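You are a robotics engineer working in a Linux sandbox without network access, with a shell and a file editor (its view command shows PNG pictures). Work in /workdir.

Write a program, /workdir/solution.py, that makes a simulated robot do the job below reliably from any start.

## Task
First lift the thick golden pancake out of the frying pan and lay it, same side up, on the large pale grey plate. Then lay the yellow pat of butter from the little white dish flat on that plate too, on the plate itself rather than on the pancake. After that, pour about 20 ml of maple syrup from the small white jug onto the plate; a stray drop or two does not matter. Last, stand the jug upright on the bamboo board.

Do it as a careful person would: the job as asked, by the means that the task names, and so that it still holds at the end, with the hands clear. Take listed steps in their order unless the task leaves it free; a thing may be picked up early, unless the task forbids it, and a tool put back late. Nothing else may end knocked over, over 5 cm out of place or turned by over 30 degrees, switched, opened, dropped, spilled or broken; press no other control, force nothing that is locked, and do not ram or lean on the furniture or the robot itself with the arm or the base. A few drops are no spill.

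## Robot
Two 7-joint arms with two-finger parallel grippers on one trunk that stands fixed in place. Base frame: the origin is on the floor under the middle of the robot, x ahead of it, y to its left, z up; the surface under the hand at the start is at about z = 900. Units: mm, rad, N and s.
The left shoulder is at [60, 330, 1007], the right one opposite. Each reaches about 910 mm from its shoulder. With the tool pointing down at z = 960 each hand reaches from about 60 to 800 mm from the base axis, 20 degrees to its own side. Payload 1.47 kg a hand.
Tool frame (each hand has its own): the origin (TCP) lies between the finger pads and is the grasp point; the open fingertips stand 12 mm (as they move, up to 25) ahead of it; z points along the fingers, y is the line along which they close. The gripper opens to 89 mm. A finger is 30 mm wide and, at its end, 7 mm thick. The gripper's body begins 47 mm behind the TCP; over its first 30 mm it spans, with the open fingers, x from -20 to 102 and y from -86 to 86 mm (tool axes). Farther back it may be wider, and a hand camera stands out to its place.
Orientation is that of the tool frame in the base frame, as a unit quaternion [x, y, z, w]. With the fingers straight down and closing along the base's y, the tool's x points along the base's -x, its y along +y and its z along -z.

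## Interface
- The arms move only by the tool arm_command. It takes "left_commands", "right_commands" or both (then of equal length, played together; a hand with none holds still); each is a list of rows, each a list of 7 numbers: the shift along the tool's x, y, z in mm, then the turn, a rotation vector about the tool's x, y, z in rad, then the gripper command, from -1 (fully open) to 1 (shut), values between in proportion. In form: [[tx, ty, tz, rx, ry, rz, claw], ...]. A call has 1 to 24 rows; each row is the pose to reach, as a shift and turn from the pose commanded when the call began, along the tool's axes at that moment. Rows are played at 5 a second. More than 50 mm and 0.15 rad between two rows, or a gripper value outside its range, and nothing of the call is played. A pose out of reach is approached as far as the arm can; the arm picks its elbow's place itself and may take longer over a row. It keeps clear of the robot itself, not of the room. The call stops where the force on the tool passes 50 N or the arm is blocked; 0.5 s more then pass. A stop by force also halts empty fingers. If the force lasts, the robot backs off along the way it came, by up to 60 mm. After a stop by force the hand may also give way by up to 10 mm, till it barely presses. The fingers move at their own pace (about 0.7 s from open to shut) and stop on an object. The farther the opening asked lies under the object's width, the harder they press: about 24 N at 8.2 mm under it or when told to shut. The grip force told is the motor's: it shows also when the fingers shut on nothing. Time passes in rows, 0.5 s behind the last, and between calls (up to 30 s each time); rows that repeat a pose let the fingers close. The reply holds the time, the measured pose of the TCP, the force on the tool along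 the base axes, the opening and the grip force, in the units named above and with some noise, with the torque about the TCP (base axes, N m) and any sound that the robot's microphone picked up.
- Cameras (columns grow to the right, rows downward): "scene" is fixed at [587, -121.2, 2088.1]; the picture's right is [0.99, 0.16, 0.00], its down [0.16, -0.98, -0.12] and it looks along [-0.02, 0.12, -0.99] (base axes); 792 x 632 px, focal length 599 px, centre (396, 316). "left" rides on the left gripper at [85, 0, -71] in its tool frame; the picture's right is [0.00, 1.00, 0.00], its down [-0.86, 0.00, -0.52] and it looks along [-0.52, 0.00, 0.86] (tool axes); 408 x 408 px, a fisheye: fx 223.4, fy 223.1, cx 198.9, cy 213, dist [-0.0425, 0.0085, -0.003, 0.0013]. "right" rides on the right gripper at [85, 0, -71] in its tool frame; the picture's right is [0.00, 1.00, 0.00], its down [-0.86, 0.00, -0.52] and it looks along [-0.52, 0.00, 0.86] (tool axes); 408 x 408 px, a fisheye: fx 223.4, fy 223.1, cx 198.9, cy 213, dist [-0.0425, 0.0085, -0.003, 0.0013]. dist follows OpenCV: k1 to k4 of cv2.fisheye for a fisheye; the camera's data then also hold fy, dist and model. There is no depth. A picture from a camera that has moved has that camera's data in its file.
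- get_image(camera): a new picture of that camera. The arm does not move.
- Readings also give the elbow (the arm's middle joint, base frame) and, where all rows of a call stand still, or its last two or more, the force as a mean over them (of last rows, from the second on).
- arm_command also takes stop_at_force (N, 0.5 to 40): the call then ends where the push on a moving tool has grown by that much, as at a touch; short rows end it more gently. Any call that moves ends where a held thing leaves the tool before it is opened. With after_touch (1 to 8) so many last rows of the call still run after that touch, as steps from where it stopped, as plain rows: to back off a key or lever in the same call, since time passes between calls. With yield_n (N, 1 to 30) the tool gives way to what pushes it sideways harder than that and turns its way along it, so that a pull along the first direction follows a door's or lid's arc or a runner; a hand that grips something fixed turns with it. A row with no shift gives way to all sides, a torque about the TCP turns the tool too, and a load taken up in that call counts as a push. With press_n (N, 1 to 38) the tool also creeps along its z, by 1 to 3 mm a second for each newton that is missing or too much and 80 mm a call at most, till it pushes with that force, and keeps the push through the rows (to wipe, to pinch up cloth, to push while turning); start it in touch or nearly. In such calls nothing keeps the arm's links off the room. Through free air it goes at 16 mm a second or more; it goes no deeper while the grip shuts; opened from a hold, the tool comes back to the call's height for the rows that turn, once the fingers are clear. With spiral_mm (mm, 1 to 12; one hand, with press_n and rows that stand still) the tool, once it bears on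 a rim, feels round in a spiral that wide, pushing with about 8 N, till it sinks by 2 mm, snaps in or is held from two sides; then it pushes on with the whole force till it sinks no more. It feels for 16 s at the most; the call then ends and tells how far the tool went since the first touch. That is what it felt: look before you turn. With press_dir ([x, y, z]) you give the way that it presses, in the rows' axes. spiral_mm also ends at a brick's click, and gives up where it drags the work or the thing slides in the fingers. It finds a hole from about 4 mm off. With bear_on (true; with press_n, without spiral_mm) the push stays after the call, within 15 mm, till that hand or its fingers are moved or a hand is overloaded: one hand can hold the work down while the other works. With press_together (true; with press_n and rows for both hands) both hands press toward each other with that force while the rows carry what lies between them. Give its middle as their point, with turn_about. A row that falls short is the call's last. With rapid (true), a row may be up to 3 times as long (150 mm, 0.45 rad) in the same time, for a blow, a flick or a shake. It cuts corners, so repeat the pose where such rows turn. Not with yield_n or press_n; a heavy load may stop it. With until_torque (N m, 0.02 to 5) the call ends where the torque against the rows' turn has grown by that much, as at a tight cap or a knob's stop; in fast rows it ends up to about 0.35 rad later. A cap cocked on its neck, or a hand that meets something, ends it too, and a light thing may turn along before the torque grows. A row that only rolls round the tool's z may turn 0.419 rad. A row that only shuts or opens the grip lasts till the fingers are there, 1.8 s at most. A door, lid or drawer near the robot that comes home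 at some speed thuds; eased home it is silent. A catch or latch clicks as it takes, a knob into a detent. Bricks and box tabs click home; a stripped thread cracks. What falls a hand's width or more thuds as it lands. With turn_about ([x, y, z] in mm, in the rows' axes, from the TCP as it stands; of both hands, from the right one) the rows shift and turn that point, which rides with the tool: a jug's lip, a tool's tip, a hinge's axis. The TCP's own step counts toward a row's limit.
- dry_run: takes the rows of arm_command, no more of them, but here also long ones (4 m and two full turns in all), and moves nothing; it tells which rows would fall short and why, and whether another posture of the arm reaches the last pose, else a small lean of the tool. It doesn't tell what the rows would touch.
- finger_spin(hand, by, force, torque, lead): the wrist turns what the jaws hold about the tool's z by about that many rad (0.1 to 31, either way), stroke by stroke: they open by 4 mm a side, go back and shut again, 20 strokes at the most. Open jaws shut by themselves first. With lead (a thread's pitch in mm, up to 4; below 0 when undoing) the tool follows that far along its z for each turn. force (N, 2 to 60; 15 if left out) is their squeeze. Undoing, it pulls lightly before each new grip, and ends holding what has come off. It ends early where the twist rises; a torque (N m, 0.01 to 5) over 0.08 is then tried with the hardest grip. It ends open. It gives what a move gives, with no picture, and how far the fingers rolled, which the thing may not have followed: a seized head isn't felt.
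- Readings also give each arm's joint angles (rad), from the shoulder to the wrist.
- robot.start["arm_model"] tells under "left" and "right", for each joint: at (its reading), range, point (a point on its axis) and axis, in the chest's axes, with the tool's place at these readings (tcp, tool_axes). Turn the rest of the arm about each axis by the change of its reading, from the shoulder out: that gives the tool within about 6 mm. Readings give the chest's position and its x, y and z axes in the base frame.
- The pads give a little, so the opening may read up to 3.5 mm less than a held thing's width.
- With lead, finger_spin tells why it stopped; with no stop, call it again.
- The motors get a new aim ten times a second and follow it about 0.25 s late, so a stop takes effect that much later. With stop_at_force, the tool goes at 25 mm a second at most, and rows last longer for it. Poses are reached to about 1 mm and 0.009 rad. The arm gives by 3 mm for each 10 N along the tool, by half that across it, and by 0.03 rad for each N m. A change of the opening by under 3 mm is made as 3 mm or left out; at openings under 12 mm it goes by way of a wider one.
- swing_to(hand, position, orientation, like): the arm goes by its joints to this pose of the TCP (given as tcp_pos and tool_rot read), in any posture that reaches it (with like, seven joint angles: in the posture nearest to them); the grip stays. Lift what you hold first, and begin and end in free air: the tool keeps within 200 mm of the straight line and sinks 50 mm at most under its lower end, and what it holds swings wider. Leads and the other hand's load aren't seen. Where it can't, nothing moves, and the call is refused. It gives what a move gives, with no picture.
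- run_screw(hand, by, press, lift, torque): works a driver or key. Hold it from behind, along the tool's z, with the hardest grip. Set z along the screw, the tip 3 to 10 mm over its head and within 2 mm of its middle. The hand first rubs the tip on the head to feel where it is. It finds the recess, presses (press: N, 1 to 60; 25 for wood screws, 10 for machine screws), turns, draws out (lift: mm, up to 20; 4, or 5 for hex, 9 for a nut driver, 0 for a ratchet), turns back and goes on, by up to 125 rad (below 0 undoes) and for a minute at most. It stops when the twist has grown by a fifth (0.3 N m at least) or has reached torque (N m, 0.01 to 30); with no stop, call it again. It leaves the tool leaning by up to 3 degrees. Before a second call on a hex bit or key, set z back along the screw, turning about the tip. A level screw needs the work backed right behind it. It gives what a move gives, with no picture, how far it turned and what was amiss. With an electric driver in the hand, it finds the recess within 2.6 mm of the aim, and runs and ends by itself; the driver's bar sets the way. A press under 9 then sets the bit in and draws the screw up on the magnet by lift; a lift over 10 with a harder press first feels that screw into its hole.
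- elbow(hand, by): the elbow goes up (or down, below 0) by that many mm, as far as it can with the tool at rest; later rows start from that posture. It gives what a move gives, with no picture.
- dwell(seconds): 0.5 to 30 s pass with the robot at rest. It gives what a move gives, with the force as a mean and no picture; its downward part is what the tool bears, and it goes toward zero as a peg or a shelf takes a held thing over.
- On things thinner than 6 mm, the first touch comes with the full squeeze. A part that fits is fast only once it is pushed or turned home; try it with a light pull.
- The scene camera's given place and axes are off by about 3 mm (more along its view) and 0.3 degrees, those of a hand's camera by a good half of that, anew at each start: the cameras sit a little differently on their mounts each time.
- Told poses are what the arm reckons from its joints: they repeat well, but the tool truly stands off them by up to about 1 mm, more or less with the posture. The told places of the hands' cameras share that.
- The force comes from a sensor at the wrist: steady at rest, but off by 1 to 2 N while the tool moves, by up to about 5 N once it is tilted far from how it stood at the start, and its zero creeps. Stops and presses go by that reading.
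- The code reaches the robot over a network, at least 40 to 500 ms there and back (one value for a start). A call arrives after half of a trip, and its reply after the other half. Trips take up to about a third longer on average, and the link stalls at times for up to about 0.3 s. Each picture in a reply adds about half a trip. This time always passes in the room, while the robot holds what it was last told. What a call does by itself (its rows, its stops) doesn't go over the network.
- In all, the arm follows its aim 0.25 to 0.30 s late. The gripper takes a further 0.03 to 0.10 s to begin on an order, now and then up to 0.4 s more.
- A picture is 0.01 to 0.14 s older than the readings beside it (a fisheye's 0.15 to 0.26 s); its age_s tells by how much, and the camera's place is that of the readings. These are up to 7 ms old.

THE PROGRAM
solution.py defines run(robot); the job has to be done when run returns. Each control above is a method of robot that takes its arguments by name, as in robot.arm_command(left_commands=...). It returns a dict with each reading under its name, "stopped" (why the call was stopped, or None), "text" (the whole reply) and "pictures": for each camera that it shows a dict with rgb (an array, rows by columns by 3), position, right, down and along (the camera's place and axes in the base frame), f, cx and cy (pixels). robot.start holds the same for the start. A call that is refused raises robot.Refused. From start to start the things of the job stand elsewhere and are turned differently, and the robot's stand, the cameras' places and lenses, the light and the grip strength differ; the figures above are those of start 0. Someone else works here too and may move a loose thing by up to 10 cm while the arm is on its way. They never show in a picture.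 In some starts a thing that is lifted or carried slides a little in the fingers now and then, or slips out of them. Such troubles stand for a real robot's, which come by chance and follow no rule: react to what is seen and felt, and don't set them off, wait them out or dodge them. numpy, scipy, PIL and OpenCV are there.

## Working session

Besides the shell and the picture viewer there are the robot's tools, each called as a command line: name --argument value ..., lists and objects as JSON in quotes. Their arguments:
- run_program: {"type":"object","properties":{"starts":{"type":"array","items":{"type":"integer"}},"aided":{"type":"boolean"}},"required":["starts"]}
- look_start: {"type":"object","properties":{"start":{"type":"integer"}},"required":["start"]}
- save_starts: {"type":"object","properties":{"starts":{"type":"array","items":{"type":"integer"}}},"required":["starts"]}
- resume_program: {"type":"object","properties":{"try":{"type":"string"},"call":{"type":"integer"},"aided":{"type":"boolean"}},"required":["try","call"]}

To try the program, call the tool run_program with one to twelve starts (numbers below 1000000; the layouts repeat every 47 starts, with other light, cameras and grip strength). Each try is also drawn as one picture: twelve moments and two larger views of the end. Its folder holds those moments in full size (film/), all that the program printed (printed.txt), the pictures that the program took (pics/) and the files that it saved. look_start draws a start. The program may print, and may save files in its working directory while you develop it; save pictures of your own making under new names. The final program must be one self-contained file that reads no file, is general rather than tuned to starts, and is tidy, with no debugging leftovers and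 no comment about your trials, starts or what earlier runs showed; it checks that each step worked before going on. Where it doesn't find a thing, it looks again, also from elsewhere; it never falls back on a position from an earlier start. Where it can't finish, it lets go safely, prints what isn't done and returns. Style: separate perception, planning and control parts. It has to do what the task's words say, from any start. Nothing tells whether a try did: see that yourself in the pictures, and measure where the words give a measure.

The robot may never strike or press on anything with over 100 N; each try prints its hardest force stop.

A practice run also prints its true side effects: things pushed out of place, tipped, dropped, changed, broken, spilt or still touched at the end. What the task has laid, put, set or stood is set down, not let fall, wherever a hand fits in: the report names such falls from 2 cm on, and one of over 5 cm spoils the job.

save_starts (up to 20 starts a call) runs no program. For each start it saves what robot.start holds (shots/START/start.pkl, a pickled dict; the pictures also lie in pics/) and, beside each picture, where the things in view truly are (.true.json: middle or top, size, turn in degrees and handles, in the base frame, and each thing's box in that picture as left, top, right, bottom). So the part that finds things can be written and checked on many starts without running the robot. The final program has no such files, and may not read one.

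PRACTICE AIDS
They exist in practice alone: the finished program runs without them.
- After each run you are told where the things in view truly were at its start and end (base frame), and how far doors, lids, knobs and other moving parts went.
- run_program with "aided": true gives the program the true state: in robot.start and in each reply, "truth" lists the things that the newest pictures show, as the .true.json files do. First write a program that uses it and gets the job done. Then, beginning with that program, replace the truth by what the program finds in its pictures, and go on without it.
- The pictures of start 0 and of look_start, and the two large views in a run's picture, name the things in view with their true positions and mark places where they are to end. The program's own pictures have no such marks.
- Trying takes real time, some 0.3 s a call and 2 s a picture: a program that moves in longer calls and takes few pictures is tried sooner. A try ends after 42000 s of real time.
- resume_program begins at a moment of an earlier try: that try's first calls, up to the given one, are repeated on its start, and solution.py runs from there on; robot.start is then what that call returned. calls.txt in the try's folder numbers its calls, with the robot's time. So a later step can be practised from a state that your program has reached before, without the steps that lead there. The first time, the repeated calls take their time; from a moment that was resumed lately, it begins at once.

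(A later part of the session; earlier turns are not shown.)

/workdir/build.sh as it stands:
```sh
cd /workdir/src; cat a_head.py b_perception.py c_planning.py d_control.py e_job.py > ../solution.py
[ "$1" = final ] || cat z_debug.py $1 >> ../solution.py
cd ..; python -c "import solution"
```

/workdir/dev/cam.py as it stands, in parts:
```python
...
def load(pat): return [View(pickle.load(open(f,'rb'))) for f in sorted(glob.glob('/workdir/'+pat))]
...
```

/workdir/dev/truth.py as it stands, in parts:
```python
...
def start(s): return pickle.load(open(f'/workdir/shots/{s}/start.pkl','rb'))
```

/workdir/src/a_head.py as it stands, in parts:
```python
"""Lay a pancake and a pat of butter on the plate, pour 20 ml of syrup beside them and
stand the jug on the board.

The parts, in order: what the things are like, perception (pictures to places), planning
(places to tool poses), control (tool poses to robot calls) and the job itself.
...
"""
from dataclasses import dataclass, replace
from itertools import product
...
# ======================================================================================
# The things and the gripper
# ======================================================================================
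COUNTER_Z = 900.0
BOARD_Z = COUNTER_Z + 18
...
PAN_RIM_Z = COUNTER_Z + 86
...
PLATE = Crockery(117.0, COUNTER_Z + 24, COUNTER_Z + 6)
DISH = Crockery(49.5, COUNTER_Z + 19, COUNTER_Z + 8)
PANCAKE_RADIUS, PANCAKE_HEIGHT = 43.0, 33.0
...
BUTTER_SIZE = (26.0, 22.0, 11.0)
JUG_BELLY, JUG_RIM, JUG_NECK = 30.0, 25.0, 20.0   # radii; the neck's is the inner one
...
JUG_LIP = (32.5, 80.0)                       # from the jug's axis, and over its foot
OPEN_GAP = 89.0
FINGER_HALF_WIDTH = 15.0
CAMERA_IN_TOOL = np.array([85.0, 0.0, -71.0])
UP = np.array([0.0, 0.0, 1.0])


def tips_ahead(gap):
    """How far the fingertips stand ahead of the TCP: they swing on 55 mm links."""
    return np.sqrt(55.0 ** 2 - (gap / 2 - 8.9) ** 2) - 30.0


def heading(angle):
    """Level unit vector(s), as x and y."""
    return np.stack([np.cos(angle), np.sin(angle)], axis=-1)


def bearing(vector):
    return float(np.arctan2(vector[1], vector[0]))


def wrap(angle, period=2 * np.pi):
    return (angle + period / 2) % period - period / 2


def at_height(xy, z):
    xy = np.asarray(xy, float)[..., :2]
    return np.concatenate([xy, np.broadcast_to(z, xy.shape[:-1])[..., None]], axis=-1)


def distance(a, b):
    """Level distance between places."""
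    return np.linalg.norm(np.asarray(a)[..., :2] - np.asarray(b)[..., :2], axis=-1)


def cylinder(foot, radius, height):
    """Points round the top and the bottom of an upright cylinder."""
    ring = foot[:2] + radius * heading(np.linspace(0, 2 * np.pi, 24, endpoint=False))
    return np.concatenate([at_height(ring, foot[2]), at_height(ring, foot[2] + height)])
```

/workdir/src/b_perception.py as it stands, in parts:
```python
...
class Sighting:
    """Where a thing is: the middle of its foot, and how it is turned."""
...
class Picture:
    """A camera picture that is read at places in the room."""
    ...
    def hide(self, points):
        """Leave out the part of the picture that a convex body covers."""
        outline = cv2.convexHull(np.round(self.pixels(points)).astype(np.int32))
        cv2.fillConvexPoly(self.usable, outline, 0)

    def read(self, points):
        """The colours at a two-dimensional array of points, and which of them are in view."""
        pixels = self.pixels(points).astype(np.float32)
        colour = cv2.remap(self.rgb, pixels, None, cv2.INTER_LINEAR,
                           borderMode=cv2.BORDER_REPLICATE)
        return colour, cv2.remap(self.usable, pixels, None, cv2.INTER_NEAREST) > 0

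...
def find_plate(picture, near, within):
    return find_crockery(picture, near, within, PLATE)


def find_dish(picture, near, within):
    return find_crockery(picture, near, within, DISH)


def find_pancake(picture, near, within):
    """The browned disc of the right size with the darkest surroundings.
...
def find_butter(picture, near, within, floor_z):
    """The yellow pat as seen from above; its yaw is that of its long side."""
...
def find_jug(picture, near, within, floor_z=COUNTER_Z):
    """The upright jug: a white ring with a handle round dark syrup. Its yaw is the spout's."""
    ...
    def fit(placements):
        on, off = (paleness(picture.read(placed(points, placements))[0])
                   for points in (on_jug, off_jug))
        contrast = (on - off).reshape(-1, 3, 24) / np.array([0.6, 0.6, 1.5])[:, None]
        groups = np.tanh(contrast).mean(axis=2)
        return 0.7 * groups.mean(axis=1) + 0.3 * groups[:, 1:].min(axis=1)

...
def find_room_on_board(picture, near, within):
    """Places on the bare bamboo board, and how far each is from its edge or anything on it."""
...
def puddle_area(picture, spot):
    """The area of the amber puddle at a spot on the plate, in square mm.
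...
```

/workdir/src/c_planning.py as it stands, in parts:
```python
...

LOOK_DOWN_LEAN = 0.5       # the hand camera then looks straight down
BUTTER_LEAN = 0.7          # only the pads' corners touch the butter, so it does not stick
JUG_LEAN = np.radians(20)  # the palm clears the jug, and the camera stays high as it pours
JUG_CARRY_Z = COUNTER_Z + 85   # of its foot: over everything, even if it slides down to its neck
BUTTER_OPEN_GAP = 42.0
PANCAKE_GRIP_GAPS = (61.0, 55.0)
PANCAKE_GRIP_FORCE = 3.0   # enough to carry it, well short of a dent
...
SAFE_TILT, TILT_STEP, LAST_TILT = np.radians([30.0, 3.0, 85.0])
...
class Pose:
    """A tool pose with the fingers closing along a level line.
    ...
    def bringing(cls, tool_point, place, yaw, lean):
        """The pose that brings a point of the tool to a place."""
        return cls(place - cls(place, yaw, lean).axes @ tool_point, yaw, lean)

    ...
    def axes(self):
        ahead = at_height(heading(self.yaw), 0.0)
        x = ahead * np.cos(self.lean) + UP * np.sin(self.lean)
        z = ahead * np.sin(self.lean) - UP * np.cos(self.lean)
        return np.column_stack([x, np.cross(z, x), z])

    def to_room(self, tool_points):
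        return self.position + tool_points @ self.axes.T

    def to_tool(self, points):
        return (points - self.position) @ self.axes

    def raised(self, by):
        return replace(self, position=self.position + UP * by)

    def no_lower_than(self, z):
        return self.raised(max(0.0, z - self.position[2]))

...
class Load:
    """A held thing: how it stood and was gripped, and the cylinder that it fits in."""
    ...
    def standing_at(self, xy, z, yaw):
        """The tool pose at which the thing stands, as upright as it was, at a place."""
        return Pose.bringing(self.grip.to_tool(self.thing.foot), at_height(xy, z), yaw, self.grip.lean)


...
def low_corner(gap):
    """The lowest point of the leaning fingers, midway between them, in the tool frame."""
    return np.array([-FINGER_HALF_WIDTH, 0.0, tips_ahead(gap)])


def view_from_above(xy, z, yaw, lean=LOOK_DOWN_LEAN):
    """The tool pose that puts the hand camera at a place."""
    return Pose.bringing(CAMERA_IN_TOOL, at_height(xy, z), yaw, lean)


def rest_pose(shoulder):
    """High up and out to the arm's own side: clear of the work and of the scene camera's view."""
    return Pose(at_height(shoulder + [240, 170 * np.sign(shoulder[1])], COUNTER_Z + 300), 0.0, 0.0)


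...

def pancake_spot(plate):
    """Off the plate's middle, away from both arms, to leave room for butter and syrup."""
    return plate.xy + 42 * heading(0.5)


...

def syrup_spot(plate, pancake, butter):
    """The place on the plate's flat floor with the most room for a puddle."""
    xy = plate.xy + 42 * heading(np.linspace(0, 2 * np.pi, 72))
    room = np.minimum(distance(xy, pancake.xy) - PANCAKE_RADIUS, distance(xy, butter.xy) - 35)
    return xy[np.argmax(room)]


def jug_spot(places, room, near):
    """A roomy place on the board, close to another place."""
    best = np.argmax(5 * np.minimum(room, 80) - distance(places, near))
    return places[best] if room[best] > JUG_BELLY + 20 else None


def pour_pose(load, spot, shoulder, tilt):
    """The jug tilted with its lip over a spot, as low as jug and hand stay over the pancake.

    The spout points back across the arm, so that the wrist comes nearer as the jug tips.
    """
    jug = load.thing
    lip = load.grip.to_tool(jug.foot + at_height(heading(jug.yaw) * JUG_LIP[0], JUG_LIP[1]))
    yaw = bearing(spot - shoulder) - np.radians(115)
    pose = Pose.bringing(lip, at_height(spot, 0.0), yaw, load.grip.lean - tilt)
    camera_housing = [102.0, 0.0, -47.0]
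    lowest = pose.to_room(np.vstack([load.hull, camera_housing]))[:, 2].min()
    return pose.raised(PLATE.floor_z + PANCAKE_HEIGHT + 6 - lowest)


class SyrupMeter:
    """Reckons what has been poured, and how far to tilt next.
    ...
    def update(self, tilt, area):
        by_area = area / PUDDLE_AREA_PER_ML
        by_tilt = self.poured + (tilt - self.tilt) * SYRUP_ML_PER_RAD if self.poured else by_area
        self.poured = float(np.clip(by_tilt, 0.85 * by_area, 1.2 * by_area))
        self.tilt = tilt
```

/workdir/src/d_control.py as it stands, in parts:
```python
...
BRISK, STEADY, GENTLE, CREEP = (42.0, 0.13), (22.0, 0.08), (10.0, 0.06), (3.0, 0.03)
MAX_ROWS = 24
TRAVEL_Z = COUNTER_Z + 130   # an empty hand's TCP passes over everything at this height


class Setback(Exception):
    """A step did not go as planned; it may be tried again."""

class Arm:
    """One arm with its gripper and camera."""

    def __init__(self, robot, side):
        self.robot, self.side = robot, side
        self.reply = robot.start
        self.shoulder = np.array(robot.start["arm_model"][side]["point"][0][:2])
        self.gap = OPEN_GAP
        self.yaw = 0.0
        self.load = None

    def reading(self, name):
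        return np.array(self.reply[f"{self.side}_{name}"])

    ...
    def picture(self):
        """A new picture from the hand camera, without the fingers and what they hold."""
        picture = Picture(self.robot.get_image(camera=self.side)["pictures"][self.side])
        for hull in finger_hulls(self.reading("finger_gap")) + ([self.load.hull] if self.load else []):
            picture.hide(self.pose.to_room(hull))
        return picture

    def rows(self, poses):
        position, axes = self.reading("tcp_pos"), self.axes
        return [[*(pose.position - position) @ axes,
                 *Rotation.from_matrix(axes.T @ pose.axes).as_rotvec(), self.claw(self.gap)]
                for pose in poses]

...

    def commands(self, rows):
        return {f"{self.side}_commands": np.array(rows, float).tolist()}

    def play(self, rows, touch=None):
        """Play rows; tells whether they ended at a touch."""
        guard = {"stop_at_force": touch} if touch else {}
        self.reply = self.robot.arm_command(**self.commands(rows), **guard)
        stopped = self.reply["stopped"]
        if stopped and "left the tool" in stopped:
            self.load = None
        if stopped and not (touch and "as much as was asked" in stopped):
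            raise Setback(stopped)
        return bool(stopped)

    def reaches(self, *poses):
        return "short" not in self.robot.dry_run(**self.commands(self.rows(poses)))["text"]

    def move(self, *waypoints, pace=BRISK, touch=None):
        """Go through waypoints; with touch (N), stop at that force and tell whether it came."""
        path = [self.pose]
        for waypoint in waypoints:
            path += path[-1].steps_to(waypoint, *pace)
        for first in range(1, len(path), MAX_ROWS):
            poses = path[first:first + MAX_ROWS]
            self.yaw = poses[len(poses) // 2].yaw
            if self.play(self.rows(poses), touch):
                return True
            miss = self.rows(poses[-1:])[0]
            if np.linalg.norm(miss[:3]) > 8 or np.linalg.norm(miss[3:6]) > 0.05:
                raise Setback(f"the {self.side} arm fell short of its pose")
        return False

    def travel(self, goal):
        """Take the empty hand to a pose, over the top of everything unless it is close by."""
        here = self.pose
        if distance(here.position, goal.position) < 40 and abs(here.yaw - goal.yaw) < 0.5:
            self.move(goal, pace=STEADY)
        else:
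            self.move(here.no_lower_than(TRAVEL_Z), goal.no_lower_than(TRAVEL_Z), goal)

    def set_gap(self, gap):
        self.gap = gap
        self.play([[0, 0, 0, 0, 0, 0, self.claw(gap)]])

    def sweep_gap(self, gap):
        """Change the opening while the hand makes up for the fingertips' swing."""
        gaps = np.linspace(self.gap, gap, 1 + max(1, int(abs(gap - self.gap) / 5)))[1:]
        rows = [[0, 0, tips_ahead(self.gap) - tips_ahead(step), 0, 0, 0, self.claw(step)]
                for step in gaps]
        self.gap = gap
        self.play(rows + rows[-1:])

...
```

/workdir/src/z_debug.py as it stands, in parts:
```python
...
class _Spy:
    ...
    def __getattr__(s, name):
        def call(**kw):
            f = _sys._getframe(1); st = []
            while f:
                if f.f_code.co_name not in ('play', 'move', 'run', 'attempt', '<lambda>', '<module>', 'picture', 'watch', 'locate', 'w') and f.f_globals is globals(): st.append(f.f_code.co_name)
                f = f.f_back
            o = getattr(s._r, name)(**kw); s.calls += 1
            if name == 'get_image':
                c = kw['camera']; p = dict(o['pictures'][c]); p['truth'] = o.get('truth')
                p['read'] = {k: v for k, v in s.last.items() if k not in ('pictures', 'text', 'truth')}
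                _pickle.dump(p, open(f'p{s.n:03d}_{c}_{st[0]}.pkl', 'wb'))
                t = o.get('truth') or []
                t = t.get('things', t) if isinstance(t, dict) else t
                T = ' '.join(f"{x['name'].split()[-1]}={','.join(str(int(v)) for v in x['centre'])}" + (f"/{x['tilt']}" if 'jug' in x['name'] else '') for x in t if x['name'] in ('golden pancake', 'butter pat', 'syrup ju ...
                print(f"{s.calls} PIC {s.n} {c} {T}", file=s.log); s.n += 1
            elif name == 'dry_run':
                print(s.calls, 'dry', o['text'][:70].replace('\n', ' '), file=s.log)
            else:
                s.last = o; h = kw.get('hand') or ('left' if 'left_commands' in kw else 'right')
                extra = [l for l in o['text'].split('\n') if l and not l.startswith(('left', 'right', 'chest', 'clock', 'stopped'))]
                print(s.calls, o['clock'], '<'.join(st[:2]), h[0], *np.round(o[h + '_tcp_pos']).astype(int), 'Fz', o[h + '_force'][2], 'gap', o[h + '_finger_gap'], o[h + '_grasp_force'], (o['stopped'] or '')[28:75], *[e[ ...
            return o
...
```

```bash
cd /workdir/src; python - <<'EOF'
s=open('a_head.py').read()
s=s.replace("# The things and the gripper","# The things and the robot")
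s=s.replace("""CAMERA_IN_TOOL = np.array([85.0, 0.0, -71.0])
""","""CAMERA_IN_TOOL = np.array([85.0, 0.0, -71.0])
CAMERA_HOUSING_IN_TOOL = np.array([102.0, 0.0, -47.0])
WRIST_BEHIND_TCP, WRIST_OFFSET, ARM_LENGTH = 247.0, 76.0, 649.0
""")
open('a_head.py','w').write(s)

s=open('c_planning.py').read()
s=s.replace('''    def no_lower_than''','''    def backed(self, by):
        return replace(self, position=self.position - self.axes[:, 2] * by)

    def no_lower_than''')
a=s.index('def rest_pose');b=s.index('def pancake_spot')
s=s[:a]+'''def outward(xy, shoulder):
    """The yaw at which the wrist is in the middle of its range."""
    return bearing(xy - shoulder[:2])


def in_reach(pose, shoulder):
    """Whether the wrist is within an arm's length of the shoulder, with a little to spare."""
    x, y, z = pose.to_tool(shoulder)
    return np.hypot(np.hypot(x, y) - WRIST_OFFSET, z + WRIST_BEHIND_TCP) < ARM_LENGTH - 5


def rest_pose(shoulder):
    """High up and out to the arm's own side: clear of the work and of the scene camera's view."""
    return Pose(shoulder + [240, 170 * np.sign(shoulder[1]), 190], 0.0, 0.0)


def search_poses(shoulder):
    """High views that together cover what an arm can reach."""
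    views = [(380, 0.0), (680, 0.0), (680, 0.5), (450, 0.8)]
    inward = -np.sign(shoulder[1])
    return [view_from_above(shoulder[:2] + reach * heading(inward * turn), COUNTER_Z + 370, inward * turn)
            for reach, turn in views]


def plate_view(plate, shoulder):
    return view_from_above(plate.xy, plate.z + 240, outward(plate.xy, shoulder))


def pancake_view(pancake, shoulder):
    yaw = outward(pancake.xy, shoulder)
    reach = min(distance(pancake.xy, shoulder), 820)
    return view_from_above(shoulder[:2] + reach * heading(yaw), pancake.z + 195, yaw)


def pancake_grip(pancake, shoulder):
    """The most upright pose in reach with the open fingertips on the floor beside the pancake."""
    yaw = outward(pancake.xy, shoulder) - 0.15
    for lean in np.arange(0.1, 0.75, 0.02):
        grip = Pose.bringing(UP * (tips_ahead(OPEN_GAP) - 10), pancake.foot, yaw, lean)
        grip = grip.raised(pancake.z - grip.to_room(low_corner(OPEN_GAP))[2])
        if in_reach(grip.backed(-5), shoulder) and in_reach(grip.backed(70), shoulder):
            return grip
    return None


def butter_grip(butter, shoulder):
    """A pose with the pads' corners at the pat's middle and just off the floor, and the opening.

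    The hand leans in from the side, which keeps the wrist away from the shoulder.
    """
    sideways = outward(butter.xy, shoulder) - np.pi / 2
    quarter_turns = round((sideways - butter.yaw) / (np.pi / 2))
    gap = BUTTER_SIZE[1 - quarter_turns % 2] - 1
    yaw = butter.yaw + quarter_turns * np.pi / 2
    return Pose.bringing(low_corner(gap), butter.foot + 2.5 * UP, yaw, BUTTER_LEAN), gap


def butter_view(butter, shoulder):
    return butter_grip(butter, shoulder)[0].raised(55)


def jug_view(jug, shoulder):
    """Over the jug, already turned along its spout and leaning as far as the arm's reach allows."""
    middle = outward(jug.xy, shoulder)
    yaw = middle + np.clip(wrap(jug.yaw - middle), -WRIST_RANGE, WRIST_RANGE)
    views = [view_from_above(jug.xy, jug.z + 230, yaw, lean) for lean in np.linspace(JUG_LEAN, 0, 6)]
    return next((view for view in views if in_reach(view.raised(15), shoulder)), views[-1])


def jug_grip(jug, view):
    """By the belly, from the handle's side."""
    return Pose.bringing(UP * tips_ahead(2 * JUG_BELLY), jug.foot + 22.5 * UP, view.yaw, view.lean)


def jug_facing(load, xy, shoulder):
    """The carried jug held short of a place, so that the camera sees that place past it."""
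    yaw = outward(xy, shoulder)
    return load.standing_at(xy - 135 * heading(yaw), JUG_CARRY_Z, yaw)


'''+s[b:]
s=s.replace("yaw = bearing(spot - shoulder) - np.radians(115)","yaw = outward(spot, shoulder) - np.radians(115)")
s=s.replace("""    camera_housing = [102.0, 0.0, -47.0]
""","").replace("camera_housing","CAMERA_HOUSING_IN_TOOL")
s=s.replace("LOOK_DOWN_LEAN = 0.5 ","WRIST_RANGE = 2.95\nLOOK_DOWN_LEAN = 0.5 ")
open('c_planning.py','w').write(s)

s=open('d_control.py').read()
s=s.replace('''np.array(robot.start["arm_model"][side]["point"][0][:2])''','''np.add(robot.start["chest position"], robot.start["arm_model"][side]["point"][0])''')
s=s.replace('''        if stopped and "left the tool" in stopped:
            self.load = None
''','''        if stopped and "left the tool" in stopped:
            raise Slip("the load slipped")
''')
s=s.replace('''class Arm:''','''class Slip(Setback):
    """The load has left its place in the fingers, though they may have caught it again."""


class Arm:''')
a=s.index('    def reaches');b=s.index('    def move')
s=s[:a]+s[b:]
a=s.index('    def commands');b=s.index('    def play')
s=s[:a]+s[b:]
s=s.replace('''        guard = {"stop_at_force": touch} if touch else {}
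        self.reply = self.robot.arm_command(**self.commands(rows), **guard)
''','''        arguments = {f"{self.side}_commands": np.array(rows, float).tolist()}
        if touch:
            arguments["stop_at_force"] = touch
        self.reply = self.robot.arm_command(**arguments)
''')
a=s.index('    def rest')
s=s[:a]+'''    def rise(self, z):
        """Go straight up to a height, or as far as the arm can."""
        if self.pose.position[2] < z - 5:
            with suppress(Setback):
                self.move(self.pose.no_lower_than(z), pace=STEADY)

    def rest(self):
        """Swing to the rest pose, with the elbow up."""
        goal = rest_pose(self.shoulder)
        if self.is_at(goal):
            return
        self.rise(TRAVEL_Z + 70)
        self.reply = self.robot.swing_to(
            hand=self.side, position=goal.position.tolist(),
            orientation=Rotation.from_matrix(goal.axes).as_quat().tolist(), like=ELBOW_UP)
        self.yaw = goal.yaw


'''
s=s.replace('''            miss = self.rows(poses[-1:])[0]
            if np.linalg.norm(miss[:3]) > 8 or np.linalg.norm(miss[3:6]) > 0.05:
''','''            if not self.is_at(poses[-1]):
''')
s=s.replace('''    def play(''','''    def is_at(self, pose):
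        miss = self.rows([pose])[0]
        return np.linalg.norm(miss[:3]) < 10 and np.linalg.norm(miss[3:6]) < 0.05

    def play(''')
s=s.replace("MAX_ROWS = 24\n","MAX_ROWS = 24\nELBOW_UP = [0, 0, 0, 1.4, 0, 1.4, 0]\n")
open('d_control.py','w').write(s)
s=open('a_head.py').read()
s=s.replace("from dataclasses","from contextlib import suppress\nfrom dataclasses")
open('a_head.py','w').write(s)
EOF
cat > e_job.py <<'EOF'
# ======================================================================================
# The job
# ======================================================================================

ATTEMPTS = 5
NEARBY = 130.0   # how far from its last known place a thing is looked for


class Job:
    """The left hand serves the pancake and the butter, the right hand works the jug."""

    def __init__(self, robot):
        self.robot = robot
        self.left, self.right = Arm(robot, "left"), Arm(robot, "right")
        self.plate = self.pancake = self.butter = self.jug = self.board_spot = None
        self.overview = None
        self.meter = SyrupMeter()

    # ---- looking ---------------------------------------------------------------------

    def scene_picture(self):
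        return Picture(self.robot.get_image(camera="scene")["pictures"]["scene"])

    def rough_places(self, arm, find, last=None):
        """Where a thing may be: where it was, then by the scene camera, then by the hand's."""
        workplace = arm.shoulder[:2] * [1, 0.6] + [400, 0], 520
        if last:
            yield last
        if self.overview and (thing := find(self.overview, *workplace)):
            yield thing
        self.left.rest()
        self.right.rest()
        self.overview = self.scene_picture()
        if thing := find(self.overview, *workplace):
            yield thing
        for pose in search_poses(arm.shoulder):
            arm.travel(pose)
            picture = arm.picture()
            if thing := find(picture, picture.position[:2], 250):
                yield thing

    def watch(self, arm, find, thing, approach):
        """Follow a thing with the hand camera until two looks running agree on its place."""
        for look in range(8):
            approach(thing)
            seen = find(arm.picture(), thing.xy, NEARBY)
            if seen is None or (look and distance(seen.xy, thing.xy) < 3):
                return seen
            thing = seen
        return None

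    def locate(self, name, arm, find, view_of, last):
        """Find a thing with an empty hand, which ends up over it."""
        for rough in self.rough_places(arm, find, last):
            thing = self.watch(arm, find, rough, lambda seen: arm.travel(view_of(seen, arm.shoulder)))
            if thing:
                return thing
        raise Setback(f"the {name} is not to be seen")

    def on_plate(self, thing):
        return thing is not None and distance(thing.xy, self.plate.xy) < 74

    def note_plate(self, plate):
        """Take the plate's new place; what lies on it has gone along."""
        self.pancake, self.butter = (
            replace(thing, xy=thing.xy + plate.xy - self.plate.xy) if self.on_plate(thing) else thing
            for thing in (self.pancake, self.butter))
        self.plate = plate

    def inspect_plate(self):
        """Look at the plate from above with the empty left hand."""
        self.note_plate(self.locate("plate", self.left, find_plate, plate_view, self.plate))

    def bring_to_plate(self, arm, hover):
        """Take a load to the pose that hover() gives, wherever the plate is by now."""
        def approach(plate):
            self.note_plate(plate)
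            arm.move(hover(), pace=STEADY)

        plate = self.watch(arm, find_plate, self.plate, approach)
        if plate is None and (rough := find_plate(self.scene_picture(), self.plate.xy, 2 * NEARBY)):
            plate = self.watch(arm, find_plate, rough, approach)
        if plate is None:
            raise Setback("the plate is not to be seen")
        self.note_plate(plate)

    # ---- the pancake -----------------------------------------------------------------

    def serve_pancake(self):
        arm = self.left
        if not arm.load:
            self.inspect_plate()
            self.pancake = self.locate("pancake", arm, find_pancake, pancake_view, self.pancake)
            if self.on_plate(self.pancake):
                return
            self.pick_pancake()
        self.lay_pancake()
        self.inspect_plate()
        self.pancake = find_pancake(arm.picture(), self.plate.xy, NEARBY)
        if not self.on_plate(self.pancake):
            raise Setback("the pancake does not lie on the plate")

    def pick_pancake(self):
        arm, pancake = self.left, self.pancake
        grip = pancake_grip(pancake, arm.shoulder)
        if grip is None:
            raise Setback("the pancake is out of reach")
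        arm.move(grip.backed(50), pace=STEADY)
        touched = arm.move(grip.backed(6), grip.raised(-12), pace=CREEP, touch=3.0)
        higher = arm.pose.position[2] - grip.position[2]
        if not touched or higher > 25:
            raise Setback("the fingers did not find the floor beside the pancake")
        arm.move(grip.raised(higher + 1.5))
        for gap in PANCAKE_GRIP_GAPS:
            if arm.reading("grasp_force") < PANCAKE_GRIP_FORCE:
                arm.sweep_gap(gap)
        if arm.reading("grasp_force") < 1.0:
            raise Setback("the fingers missed the pancake")
        arm.load = Load(replace(pancake, z=pancake.z + higher), arm.pose, PANCAKE_RADIUS, PANCAKE_HEIGHT)
        arm.move(*pancake_route(arm.load, pancake_laid(arm.load, self.plate).raised(HOVER)))

    def lay_pancake(self):
        arm = self.left
        self.bring_to_plate(arm, lambda: pancake_laid(arm.load, self.plate).raised(HOVER))
        self.set_down(arm, pancake_laid(arm.load, self.plate))

    # ---- the butter ------------------------------------------------------------------

    def serve_butter(self):
        arm = self.left
        if not arm.load:
            self.butter = self.locate("butter", arm, self.find_butter_or_dish, butter_view, self.butter)
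            if self.on_plate(self.butter):
                return
            self.pick_butter()
        self.lay_butter()
        self.inspect_plate()
        picture = arm.picture()
        self.butter = find_butter(picture, self.plate.xy, PLATE.radius, self.plate.z)
        self.pancake = find_pancake(picture, self.plate.xy, PLATE.radius) or self.pancake
        if not self.on_plate(self.butter):
            raise Setback("the butter does not lie on the plate")

    def find_butter_or_dish(self, picture, near, within):
        """The butter in its dish, on the plate or on the counter; from afar, the dish will do."""
        dish = find_dish(picture, near, within)
        if dish and within > NEARBY:
            return dish
        for ground, ware in ((dish, DISH), (self.plate, PLATE)):
            if ground and (butter := find_butter(picture, ground.xy, ware.radius, ground.z)):
                return butter
        return find_butter(picture, near, within, COUNTER_Z)

    def pick_butter(self):
        arm = self.left
        grip, gap = butter_grip(self.butter, arm.shoulder)
        arm.set_gap(BUTTER_OPEN_GAP)
        arm.move(grip.raised(20), pace=GENTLE)
        if arm.move(grip, pace=CREEP, touch=3.0):
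            raise Setback("the fingers met something on their way to the butter")
        arm.set_gap(gap)
        arm.load = Load(self.butter, arm.pose, BUTTER_SIZE[0] * 0.7, BUTTER_SIZE[2])
        arm.move(grip.raised(HOVER), pace=GENTLE)

    def lay_butter(self):
        arm = self.left

        def laid():
            return butter_laid(arm.load, self.plate, self.pancake, arm.shoulder)

        self.bring_to_plate(arm, lambda: laid().raised(HOVER))
        self.set_down(arm, laid(), BUTTER_OPEN_GAP)
        arm.set_gap(OPEN_GAP)

    # ---- the jug ---------------------------------------------------------------------

    def find_board_spot(self, picture, near, within):
        board = find_room_on_board(picture, near, within)
        xy = board and jug_spot(*board, (self.board_spot or self.plate).xy)
        return None if xy is None else Sighting(xy, BOARD_Z)

    def pick_jug(self):
        arm = self.right
        self.left.rest()
        self.board_spot = next(self.rough_places(arm, self.find_board_spot), None)
        if self.board_spot is None:
            raise Setback("no room for the jug is to be seen on the board")
        self.jug = self.locate("jug", arm, find_jug, jug_view, self.jug)
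        grip = jug_grip(self.jug, arm.pose)
        arm.set_gap(2 * JUG_BELLY + 16)
        arm.move(grip.raised(75), pace=STEADY)
        if arm.move(grip, pace=GENTLE, touch=3.0) and arm.pose.position[2] > grip.position[2] + 3:
            raise Setback("the hand met something on its way down to the jug")
        arm.set_gap(0.0)
        if abs(arm.reading("finger_gap") - 2 * JUG_BELLY) > 4:
            raise Setback("the fingers missed the jug's belly")
        pose = arm.pose
        centred = pose.to_room(pose.to_tool(self.jug.foot) * [1, 0, 1])
        arm.load = Load(replace(self.jug, xy=centred[:2]), pose, JUG_BELLY, JUG_LIP[1])
        arm.move(pose.raised(JUG_CARRY_Z - self.jug.z), pace=GENTLE)

    def pour_syrup(self):
        arm, meter = self.right, self.meter
        if not arm.load:
            self.pick_jug()
        self.bring_to_plate(arm, lambda: jug_facing(arm.load, self.plate.xy, arm.shoulder))
        spot = syrup_spot(self.plate, self.pancake, self.butter)

        def tilted(tilt):
            return pour_pose(arm.load, spot, arm.shoulder, tilt)

        arm.move(tilted(SAFE_TILT).raised(30), tilted(SAFE_TILT), pace=STEADY)
        meter.tilt = SAFE_TILT
        try:
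            while not meter.enough:
                if meter.next_tilt > LAST_TILT:
                    raise Setback("no more syrup comes")
                arm.move(tilted(meter.next_tilt), pace=CREEP)
                self.robot.dwell(seconds=3.0)
                meter.update(arm.load.grip.lean - arm.pose.lean, self.measure_puddle(spot))
        finally:
            arm.move(*map(tilted, np.linspace(meter.tilt, SAFE_TILT, 12)), pace=STEADY)
            self.robot.dwell(seconds=3.0)   # the last drop falls on the plate
            arm.move(tilted(SAFE_TILT).raised(30), pace=STEADY)
        print(f"Poured about {meter.poured:.0f} ml of syrup.")

    def measure_puddle(self, spot):
        picture = self.right.picture()
        plate = find_plate(picture, self.plate.xy, NEARBY)
        if plate and distance(plate.xy, self.plate.xy) > 20:
            raise Setback("the plate has moved under the jug")
        picture.hide(cylinder(self.pancake.foot, PANCAKE_RADIUS + 7, PANCAKE_HEIGHT + 3))
        picture.hide(cylinder(self.butter.foot, BUTTER_SIZE[0], BUTTER_SIZE[2] + 3))
        area = puddle_area(picture, spot)
        if area is None:
            raise Setback("the place of the puddle is not in view")
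        return area

    def stand_jug(self):
        arm = self.right
        if not arm.load:
            self.pick_jug()
        arm.move(jug_facing(arm.load, self.board_spot.xy, arm.shoulder), pace=STEADY)
        spot = self.find_board_spot(arm.picture(), self.board_spot.xy, 250)
        if spot is None:
            raise Setback("no room for the jug is to be seen on the board")
        self.board_spot = spot
        standing = arm.load.standing_at(spot.xy, spot.z, outward(spot.xy, arm.shoulder))
        arm.move(standing.raised(HOVER), pace=STEADY)
        self.set_down(arm, standing.raised(-6))
        arm.travel(jug_view(replace(spot, yaw=standing.yaw), arm.shoulder))
        self.jug = find_jug(arm.picture(), spot.xy, NEARBY, BOARD_Z)
        if self.jug is None or distance(self.jug.xy, spot.xy) > 30:
            raise Setback("the jug does not stand on the board")

    # ---- letting go, and trying again ------------------------------------------------

    def set_down(self, arm, pose, gap=OPEN_GAP, slack=20.0):
        """Lower the load until it rests, let go of it and lift the fingers clear."""
        height = arm.load.height
        if arm.move(pose, pace=GENTLE, touch=4.0) and arm.pose.position[2] > pose.position[2] + slack:
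            raise Setback("something is in the way of setting the load down")
        arm.load = None
        arm.set_gap(gap)
        arm.move(arm.pose.raised(height + 20), pace=GENTLE)

    def put_back(self, arm):
        """Set what the hand holds down where it was taken from."""
        grip = arm.load.grip
        if distance(arm.pose.position, grip.position) > 10:
            arm.move(arm.pose.no_lower_than(grip.position[2] + 85), grip.backed(85), pace=STEADY)
        self.set_down(arm, grip, slack=np.inf)

    def recover(self, arm, setback):
        """Keep a load that is well held; otherwise empty the hand and lift it clear."""
        if arm.load and isinstance(setback, Slip):
            arm.set_gap(arm.gap)
            if arm.reading("finger_gap") > arm.gap + 10:
                self.put_back(arm)
            arm.load = None
        if not arm.load:
            arm.set_gap(OPEN_GAP)
            arm.rise(TRAVEL_Z)

    def attempt(self, name, step, arm):
        for _ in range(ATTEMPTS):
            try:
                step()
                return True
            except (Setback, self.robot.Refused) as setback:
                print(f"Could not {name} at this attempt: {setback}")
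                with suppress(Setback, self.robot.Refused):
                    self.recover(arm, setback)
        return False

    def run(self):
        steps = [("lay the pancake on the plate", self.serve_pancake, self.left),
                 ("lay the butter on the plate", self.serve_butter, self.left),
                 ("pour the syrup", self.pour_syrup, self.right),
                 ("stand the jug on the board", self.stand_jug, self.right)]
        while steps and self.attempt(*steps[0]):
            steps.pop(0)
        for arm in (self.left, self.right):
            with suppress(Setback, self.robot.Refused):
                if arm.load:
                    self.put_back(arm)
                arm.rest()
        print("Not done: " + "; ".join(step[0] for step in steps) if steps else "All done.")


def run(robot):
    Job(robot).run()
EOF
python - <<'EOF'
s=open('c_planning.py').read()
a=s.index('def pancake_spot');b=s.index('def syrup_spot')
s=s[:a]+'''def pancake_laid(load, plate):
    """Off the plate's middle, away from both arms, to leave room for butter and syrup."""
    return load.standing_at(plate.xy + 42 * heading(0.4), plate.z, 0.2)


def pancake_route(load, goal):
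    """Up gently, level until clear of the pan if it lay in that, then down to the goal."""
    lift = PAN_RIM_Z + 20 - load.thing.z if load.thing.z > PLATE.rim_z else HOVER + 10
    lifted = load.grip.backed(lift / np.cos(load.grip.lean))
    way = at_height(goal.position - lifted.position, 0.0)
    way *= min(1.0, 200 / np.linalg.norm(way))
    return [load.grip.backed(5), load.grip.backed(15), load.grip.backed(35), lifted,
            replace(lifted, position=lifted.position + way), goal]


def butter_laid(load, plate, pancake, shoulder):
    """On the plate's flat floor, far enough round from the pancake for the fingers to fit."""
    spots = plate.xy + 60 * heading(bearing(pancake.xy - plate.xy) + np.radians([110, 125, 150, 180]))
    xy = spots[np.argmax(np.minimum(distance(spots, pancake.xy), 82))]
    return load.standing_at(xy, plate.z + 0.5, outward(xy, shoulder) - 1.3)


'''+s[b:]
s=s.replace("BUTTER_OPEN_GAP = 42.0\n","HOVER = 42.0               # how high a load waits over its place\nBUTTER_OPEN_GAP = 42.0\n")
open('c_planning.py','w').write(s)
EOF
bash ../build.sh
```

```text
(no output)
```

run_program --starts '[0,11,13,25]' --aided true

```text
start 0: the program ran to its end; ended at 468 s after 294 calls; force stops 0; side effects: syrup jug tipped; spilled 18 ml or g; something was spilt; picture: runs/016_start0/film.png
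truly, at the start (base frame, mm): golden pancake middle [749.0, 359.0, 960.0]; serving plate middle [374.0, 162.0, 912.0], turned 180.0 degrees; butter pat middle [370.0, 350.0, 914.0]; syrup jug middle [439.0, -214.0, 940.0], turned -90.0 degrees; bamboo board top [662.0, -160.0, 918.0], turned -90.0 degrees; bamboo board middle [662.0, -160.0, 909.0], turned -90.0 degrees; top kitchen unit drawer middle [497.0, -92.0, 778.0], slid to 0.0 (shut 0.0, open 475.0); fork middle [650.0, -202.0, 929.0], turned -2.0 degrees; butter dish middle [370.0, 350.0, 910.0], turned -90.0 degrees; spoon middle [650.0, -245.0, 927.0], turned 1.0 degrees
truly, at the end (base frame, mm): golden pancake middle [409.0, 180.0, 922.0]; serving plate middle [370.0, 162.0, 912.0], turned -177.0 degrees; butter pat middle [325.0, 204.0, 912.0]; syrup jug middle [504.0, -159.0, 928.0], turned -1.0 degrees; bamboo board top [662.0, -160.0, 918.0], turned -90.0 degrees; butter dish middle [370.0, 350.0, 910.0], turned -90.0 degrees; back left knob middle [577.0, 525.0, 916.0], turned to 0.0 degrees (shut 0.0, open 160.0); small dark pancake middle [592.0, -528.0, 929.0]; back right knob middle [577.0, 445.0, 916.0], turned to 0.0 degrees (shut 0.0, open 160.0); front left knob middle [577.0, 605.0, 916.0], turned to 0.0 degrees (shut 0.0, open 160.0); front right knob middle [577.0, 365.0, 916.0], turned to 0.0 degrees (shut 0.0, open 160.0); oven mode dial middle [237.0, 655.0, 806.0], turned to 0.0 degrees (shut 0.0, open 270.0); oven temperature dial middle [237.0, 315.0, 806.0], turned to 0.0 degrees (shut 0.0, open 260.0)
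truly, parts that move: top kitchen unit drawer slides from 0 (shut) to 475 (open) mm: 0 at the start, 0 to 0 on the way, 0 at the end; back left knob turns from 0 (shut) to 160 (open) degrees: 0 at the start, 0 to 0 on the way, 0 at the end; back right knob turns from 0 (shut) to 160 (open) degrees: 0 at the start, 0 to 0 on the way, 0 at the end; front left knob turns from 0 (shut) to 160 (open) degrees: 0 at the start, 0 to 0 on the way, 0 at the end; front right knob turns from 0 (shut) to 160 (open) degrees: 0 at the start, 0 to 0 on the way, 0 at the end; oven mode dial turns from 0 (shut) to 270 (open) degrees: 0 at the start, 0 to 0 on the way, 0 at the end; oven temperature dial turns from 0 (shut) to 260 (open) degrees: 0 at the start, 0 to 0 on the way, 0 at the end
Could not pour the syrup at this attempt: the load slipped
Could not pour the syrup at this attempt: no more syrup comes
Could not pour the syrup at this attempt: no more syrup comes
Could not pour the syrup at this attempt: no more syrup comes
Could not pour the syrup at this attempt: the load slipped
Not done: pour the syrup; stand the jug on the board

start 11: the program ran to its end; ended at 872 s after 440 calls; force stops 0; side effects: none; picture: runs/016_start11/film.png
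truly, at the start (base frame, mm): golden pancake middle [849.0, 359.0, 960.0]; serving plate middle [481.0, 95.0, 912.0], turned 91.0 degrees; butter pat middle [470.0, 350.0, 914.0]; syrup jug middle [531.0, -207.0, 940.0], turned -165.0 degrees; bamboo board top [762.0, -160.0, 918.0], turned -90.0 degrees; butter dish middle [470.0, 350.0, 910.0], turned -90.0 degrees; oven temperature dial middle [337.0, 315.0, 806.0], turned to 0.0 degrees (shut 0.0, open 260.0)
truly, at the end (base frame, mm): golden pancake middle [521.0, 111.0, 923.0]; serving plate middle [481.0, 95.0, 912.0], turned 91.0 degrees; butter pat middle [437.0, 137.0, 912.0]; syrup jug middle [531.0, -207.0, 940.0], turned -166.0 degrees; bamboo board top [762.0, -160.0, 918.0], turned -90.0 degrees; butter dish middle [470.0, 350.0, 910.0], turned -90.0 degrees; oven mode dial middle [337.0, 655.0, 806.0], turned to 0.0 degrees (shut 0.0, open 270.0); oven temperature dial middle [337.0, 315.0, 806.0], turned to 0.0 degrees (shut 0.0, open 260.0)
truly, parts that move: oven temperature dial turns from 0 (shut) to 260 (open) degrees: 0 at the start, 0 to 0 on the way, 0 at the end; oven mode dial turns from 0 (shut) to 270 (open) degrees: 0 at the start, 0 to 0 on the way, 0 at the end; front right knob turns from 0 (shut) to 160 (open) degrees: 0 at the start, 0 to 0 on the way, 0 at the end; top kitchen unit drawer slides from 0 (shut) to 475 (open) mm: 0 at the start, 0 to 0 on the way, 0 at the end; back right knob turns from 0 (shut) to 160 (open) degrees: 0 at the start, 0 to 0 on the way, 0 at the end; back left knob turns from 0 (shut) to 160 (open) degrees: 0 at the start, 0 to 0 on the way, 0 at the end; front left knob turns from 0 (shut) to 160 (open) degrees: 0 at the start, 0 to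 0 on the way, 0 at the end; second kitchen unit drawer slides from 0 (shut) to 475 (open) mm: 0 at the start, 0 to 0 on the way, 0 at the end
Could not pour the syrup at this attempt: no more syrup comes
Could not pour the syrup at this attempt: no more syrup comes
Could not pour the syrup at this attempt: no more syrup comes
Could not pour the syrup at this attempt: no more syrup comes
Could not pour the syrup at this attempt: no more syrup comes
Not done: pour the syrup; stand the jug on the board

start 13: the program ran to its end; ended at 237 s after 207 calls; force stops 0; side effects: none; picture: runs/016_start13/film.png
truly, at the start (base frame, mm): golden pancake middle [749.0, 409.0, 960.0]; serving plate middle [390.0, 200.0, 912.0], turned -90.0 degrees; butter pat middle [370.0, 400.0, 914.0]; syrup jug middle [323.0, 9.0, 940.0], turned -12.0 degrees; bamboo board top [662.0, -110.0, 918.0], turned -90.0 degrees; bamboo board middle [662.0, -110.0, 909.0], turned -90.0 degrees; fork middle [650.0, -152.0, 929.0], turned -2.0 degrees; top kitchen unit drawer middle [497.0, -42.0, 778.0], slid to 0.0 (shut 0.0, open 475.0); butter dish middle [370.0, 400.0, 910.0], turned -90.0 degrees; spoon middle [650.0, -195.0, 927.0], turned 1.0 degrees
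truly, at the end (base frame, mm): golden pancake middle [430.0, 217.0, 922.0]; serving plate middle [390.0, 200.0, 912.0], turned -90.0 degrees; butter pat middle [347.0, 245.0, 912.0]; syrup jug middle [324.0, 13.0, 940.0], turned -2.0 degrees; bamboo board top [662.0, -110.0, 918.0], turned -90.0 degrees; butter dish middle [370.0, 400.0, 910.0], turned -90.0 degrees; back right knob middle [577.0, 495.0, 916.0], turned to 0.0 degrees (shut 0.0, open 160.0); small dark pancake middle [592.0, -478.0, 929.0]; back left knob middle [577.0, 575.0, 916.0], turned to 0.0 degrees (shut 0.0, open 160.0); front right knob middle [577.0, 415.0, 916.0], turned to 0.0 degrees (shut 0.0, open 160.0); front left knob middle [577.0, 655.0, 916.0], turned to 0.0 degrees (shut 0.0, open 160.0)
truly, parts that move: top kitchen unit drawer slides from 0 (shut) to 475 (open) mm: 0 at the start, 0 to 0 on the way, 0 at the end; back right knob turns from 0 (shut) to 160 (open) degrees: 0 at the start, 0 to 0 on the way, 0 at the end; back left knob turns from 0 (shut) to 160 (open) degrees: 0 at the start, 0 to 0 on the way, 0 at the end; front right knob turns from 0 (shut) to 160 (open) degrees: 0 at the start, 0 to 0 on the way, 0 at the end; oven temperature dial turns from 0 (shut) to 260 (open) degrees: 0 at the start, 0 to 0 on the way, 0 at the end; front left knob turns from 0 (shut) to 160 (open) degrees: 0 at the start, 0 to 0 on the way, 0 at the end; oven mode dial turns from 0 (shut) to 270 (open) degrees: 0 at the start, 0 to 0 on the way, 0 at the end
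Could not pour the syrup at this attempt: the plate is not to be seen
Could not pour the syrup at this attempt: the plate is not to be seen
Could not pour the syrup at this attempt: the plate is not to be seen
Could not pour the syrup at this attempt: the plate is not to be seen
Could not pour the syrup at this attempt: the plate is not to be seen
Not done: pour the syrup; stand the jug on the board

start 25: the program ran to its end; ended at 795 s after 413 calls; force stops 0; side effects: none; picture: runs/016_start25/film.png
truly, at the start (base frame, mm): golden pancake middle [799.0, 359.0, 960.0]; serving plate middle [440.0, 150.0, 912.0], turned -90.0 degrees; butter pat middle [420.0, 350.0, 914.0]; syrup jug middle [499.0, -152.0, 940.0], turned 29.0 degrees; bamboo board top [712.0, -160.0, 918.0], turned -90.0 degrees; butter dish middle [420.0, 350.0, 910.0], turned -90.0 degrees; oven temperature dial middle [287.0, 315.0, 806.0], turned to 0.0 degrees (shut 0.0, open 260.0); front right knob middle [627.0, 365.0, 916.0], turned to 0.0 degrees (shut 0.0, open 160.0); top kitchen unit drawer middle [547.0, -92.0, 778.0], slid to 0.0 (shut 0.0, open 475.0); bamboo board middle [712.0, -160.0, 909.0], turned -90.0 degrees
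truly, at the end (base frame, mm): golden pancake middle [478.0, 164.0, 922.0]; serving plate middle [440.0, 150.0, 912.0], turned -90.0 degrees; butter pat middle [394.0, 201.0, 912.0]; syrup jug middle [485.0, -158.0, 940.0], turned 20.0 degrees; bamboo board top [712.0, -160.0, 918.0], turned -90.0 degrees; butter dish middle [420.0, 350.0, 910.0], turned -90.0 degrees; oven mode dial middle [287.0, 655.0, 806.0], turned to 0.0 degrees (shut 0.0, open 270.0); back left knob middle [627.0, 525.0, 916.0], turned to 0.0 degrees (shut 0.0, open 160.0); oven temperature dial middle [287.0, 315.0, 806.0], turned to 0.0 degrees (shut 0.0, open 260.0); back right knob middle [627.0, 445.0, 916.0], turned to 0.0 degrees (shut 0.0, open 160.0); small dark pancake middle [642.0, -528.0, 929.0]; front left knob middle [627.0, 605.0, 916.0], turned to 0.0 degrees (shut 0.0, open 160.0)
truly, parts that move: oven temperature dial turns from 0 (shut) to 260 (open) degrees: 0 at the start, 0 to 0 on the way, 0 at the end; front right knob turns from 0 (shut) to 160 (open) degrees: 0 at the start, 0 to 0 on the way, 0 at the end; top kitchen unit drawer slides from 0 (shut) to 475 (open) mm: 0 at the start, 0 to 0 on the way, 0 at the end; oven mode dial turns from 0 (shut) to 270 (open) degrees: 0 at the start, 0 to 0 on the way, 0 at the end; back left knob turns from 0 (shut) to 160 (open) degrees: 0 at the start, 0 to 0 on the way, 0 at the end; back right knob turns from 0 (shut) to 160 (open) degrees: 0 at the start, 0 to 0 on the way, 0 at the end; front left knob turns from 0 (shut) to 160 (open) degrees: 0 at the start, 0 to 0 on the way, 0 at the end
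Could not pour the syrup at this attempt: no more syrup comes
Could not pour the syrup at this attempt: no more syrup comes
Could not pour the syrup at this attempt: no more syrup comes
Could not pour the syrup at this attempt: no more syrup comes
Could not pour the syrup at this attempt: no more syrup comes
Not done: pour the syrup; stand the jug on the board
```

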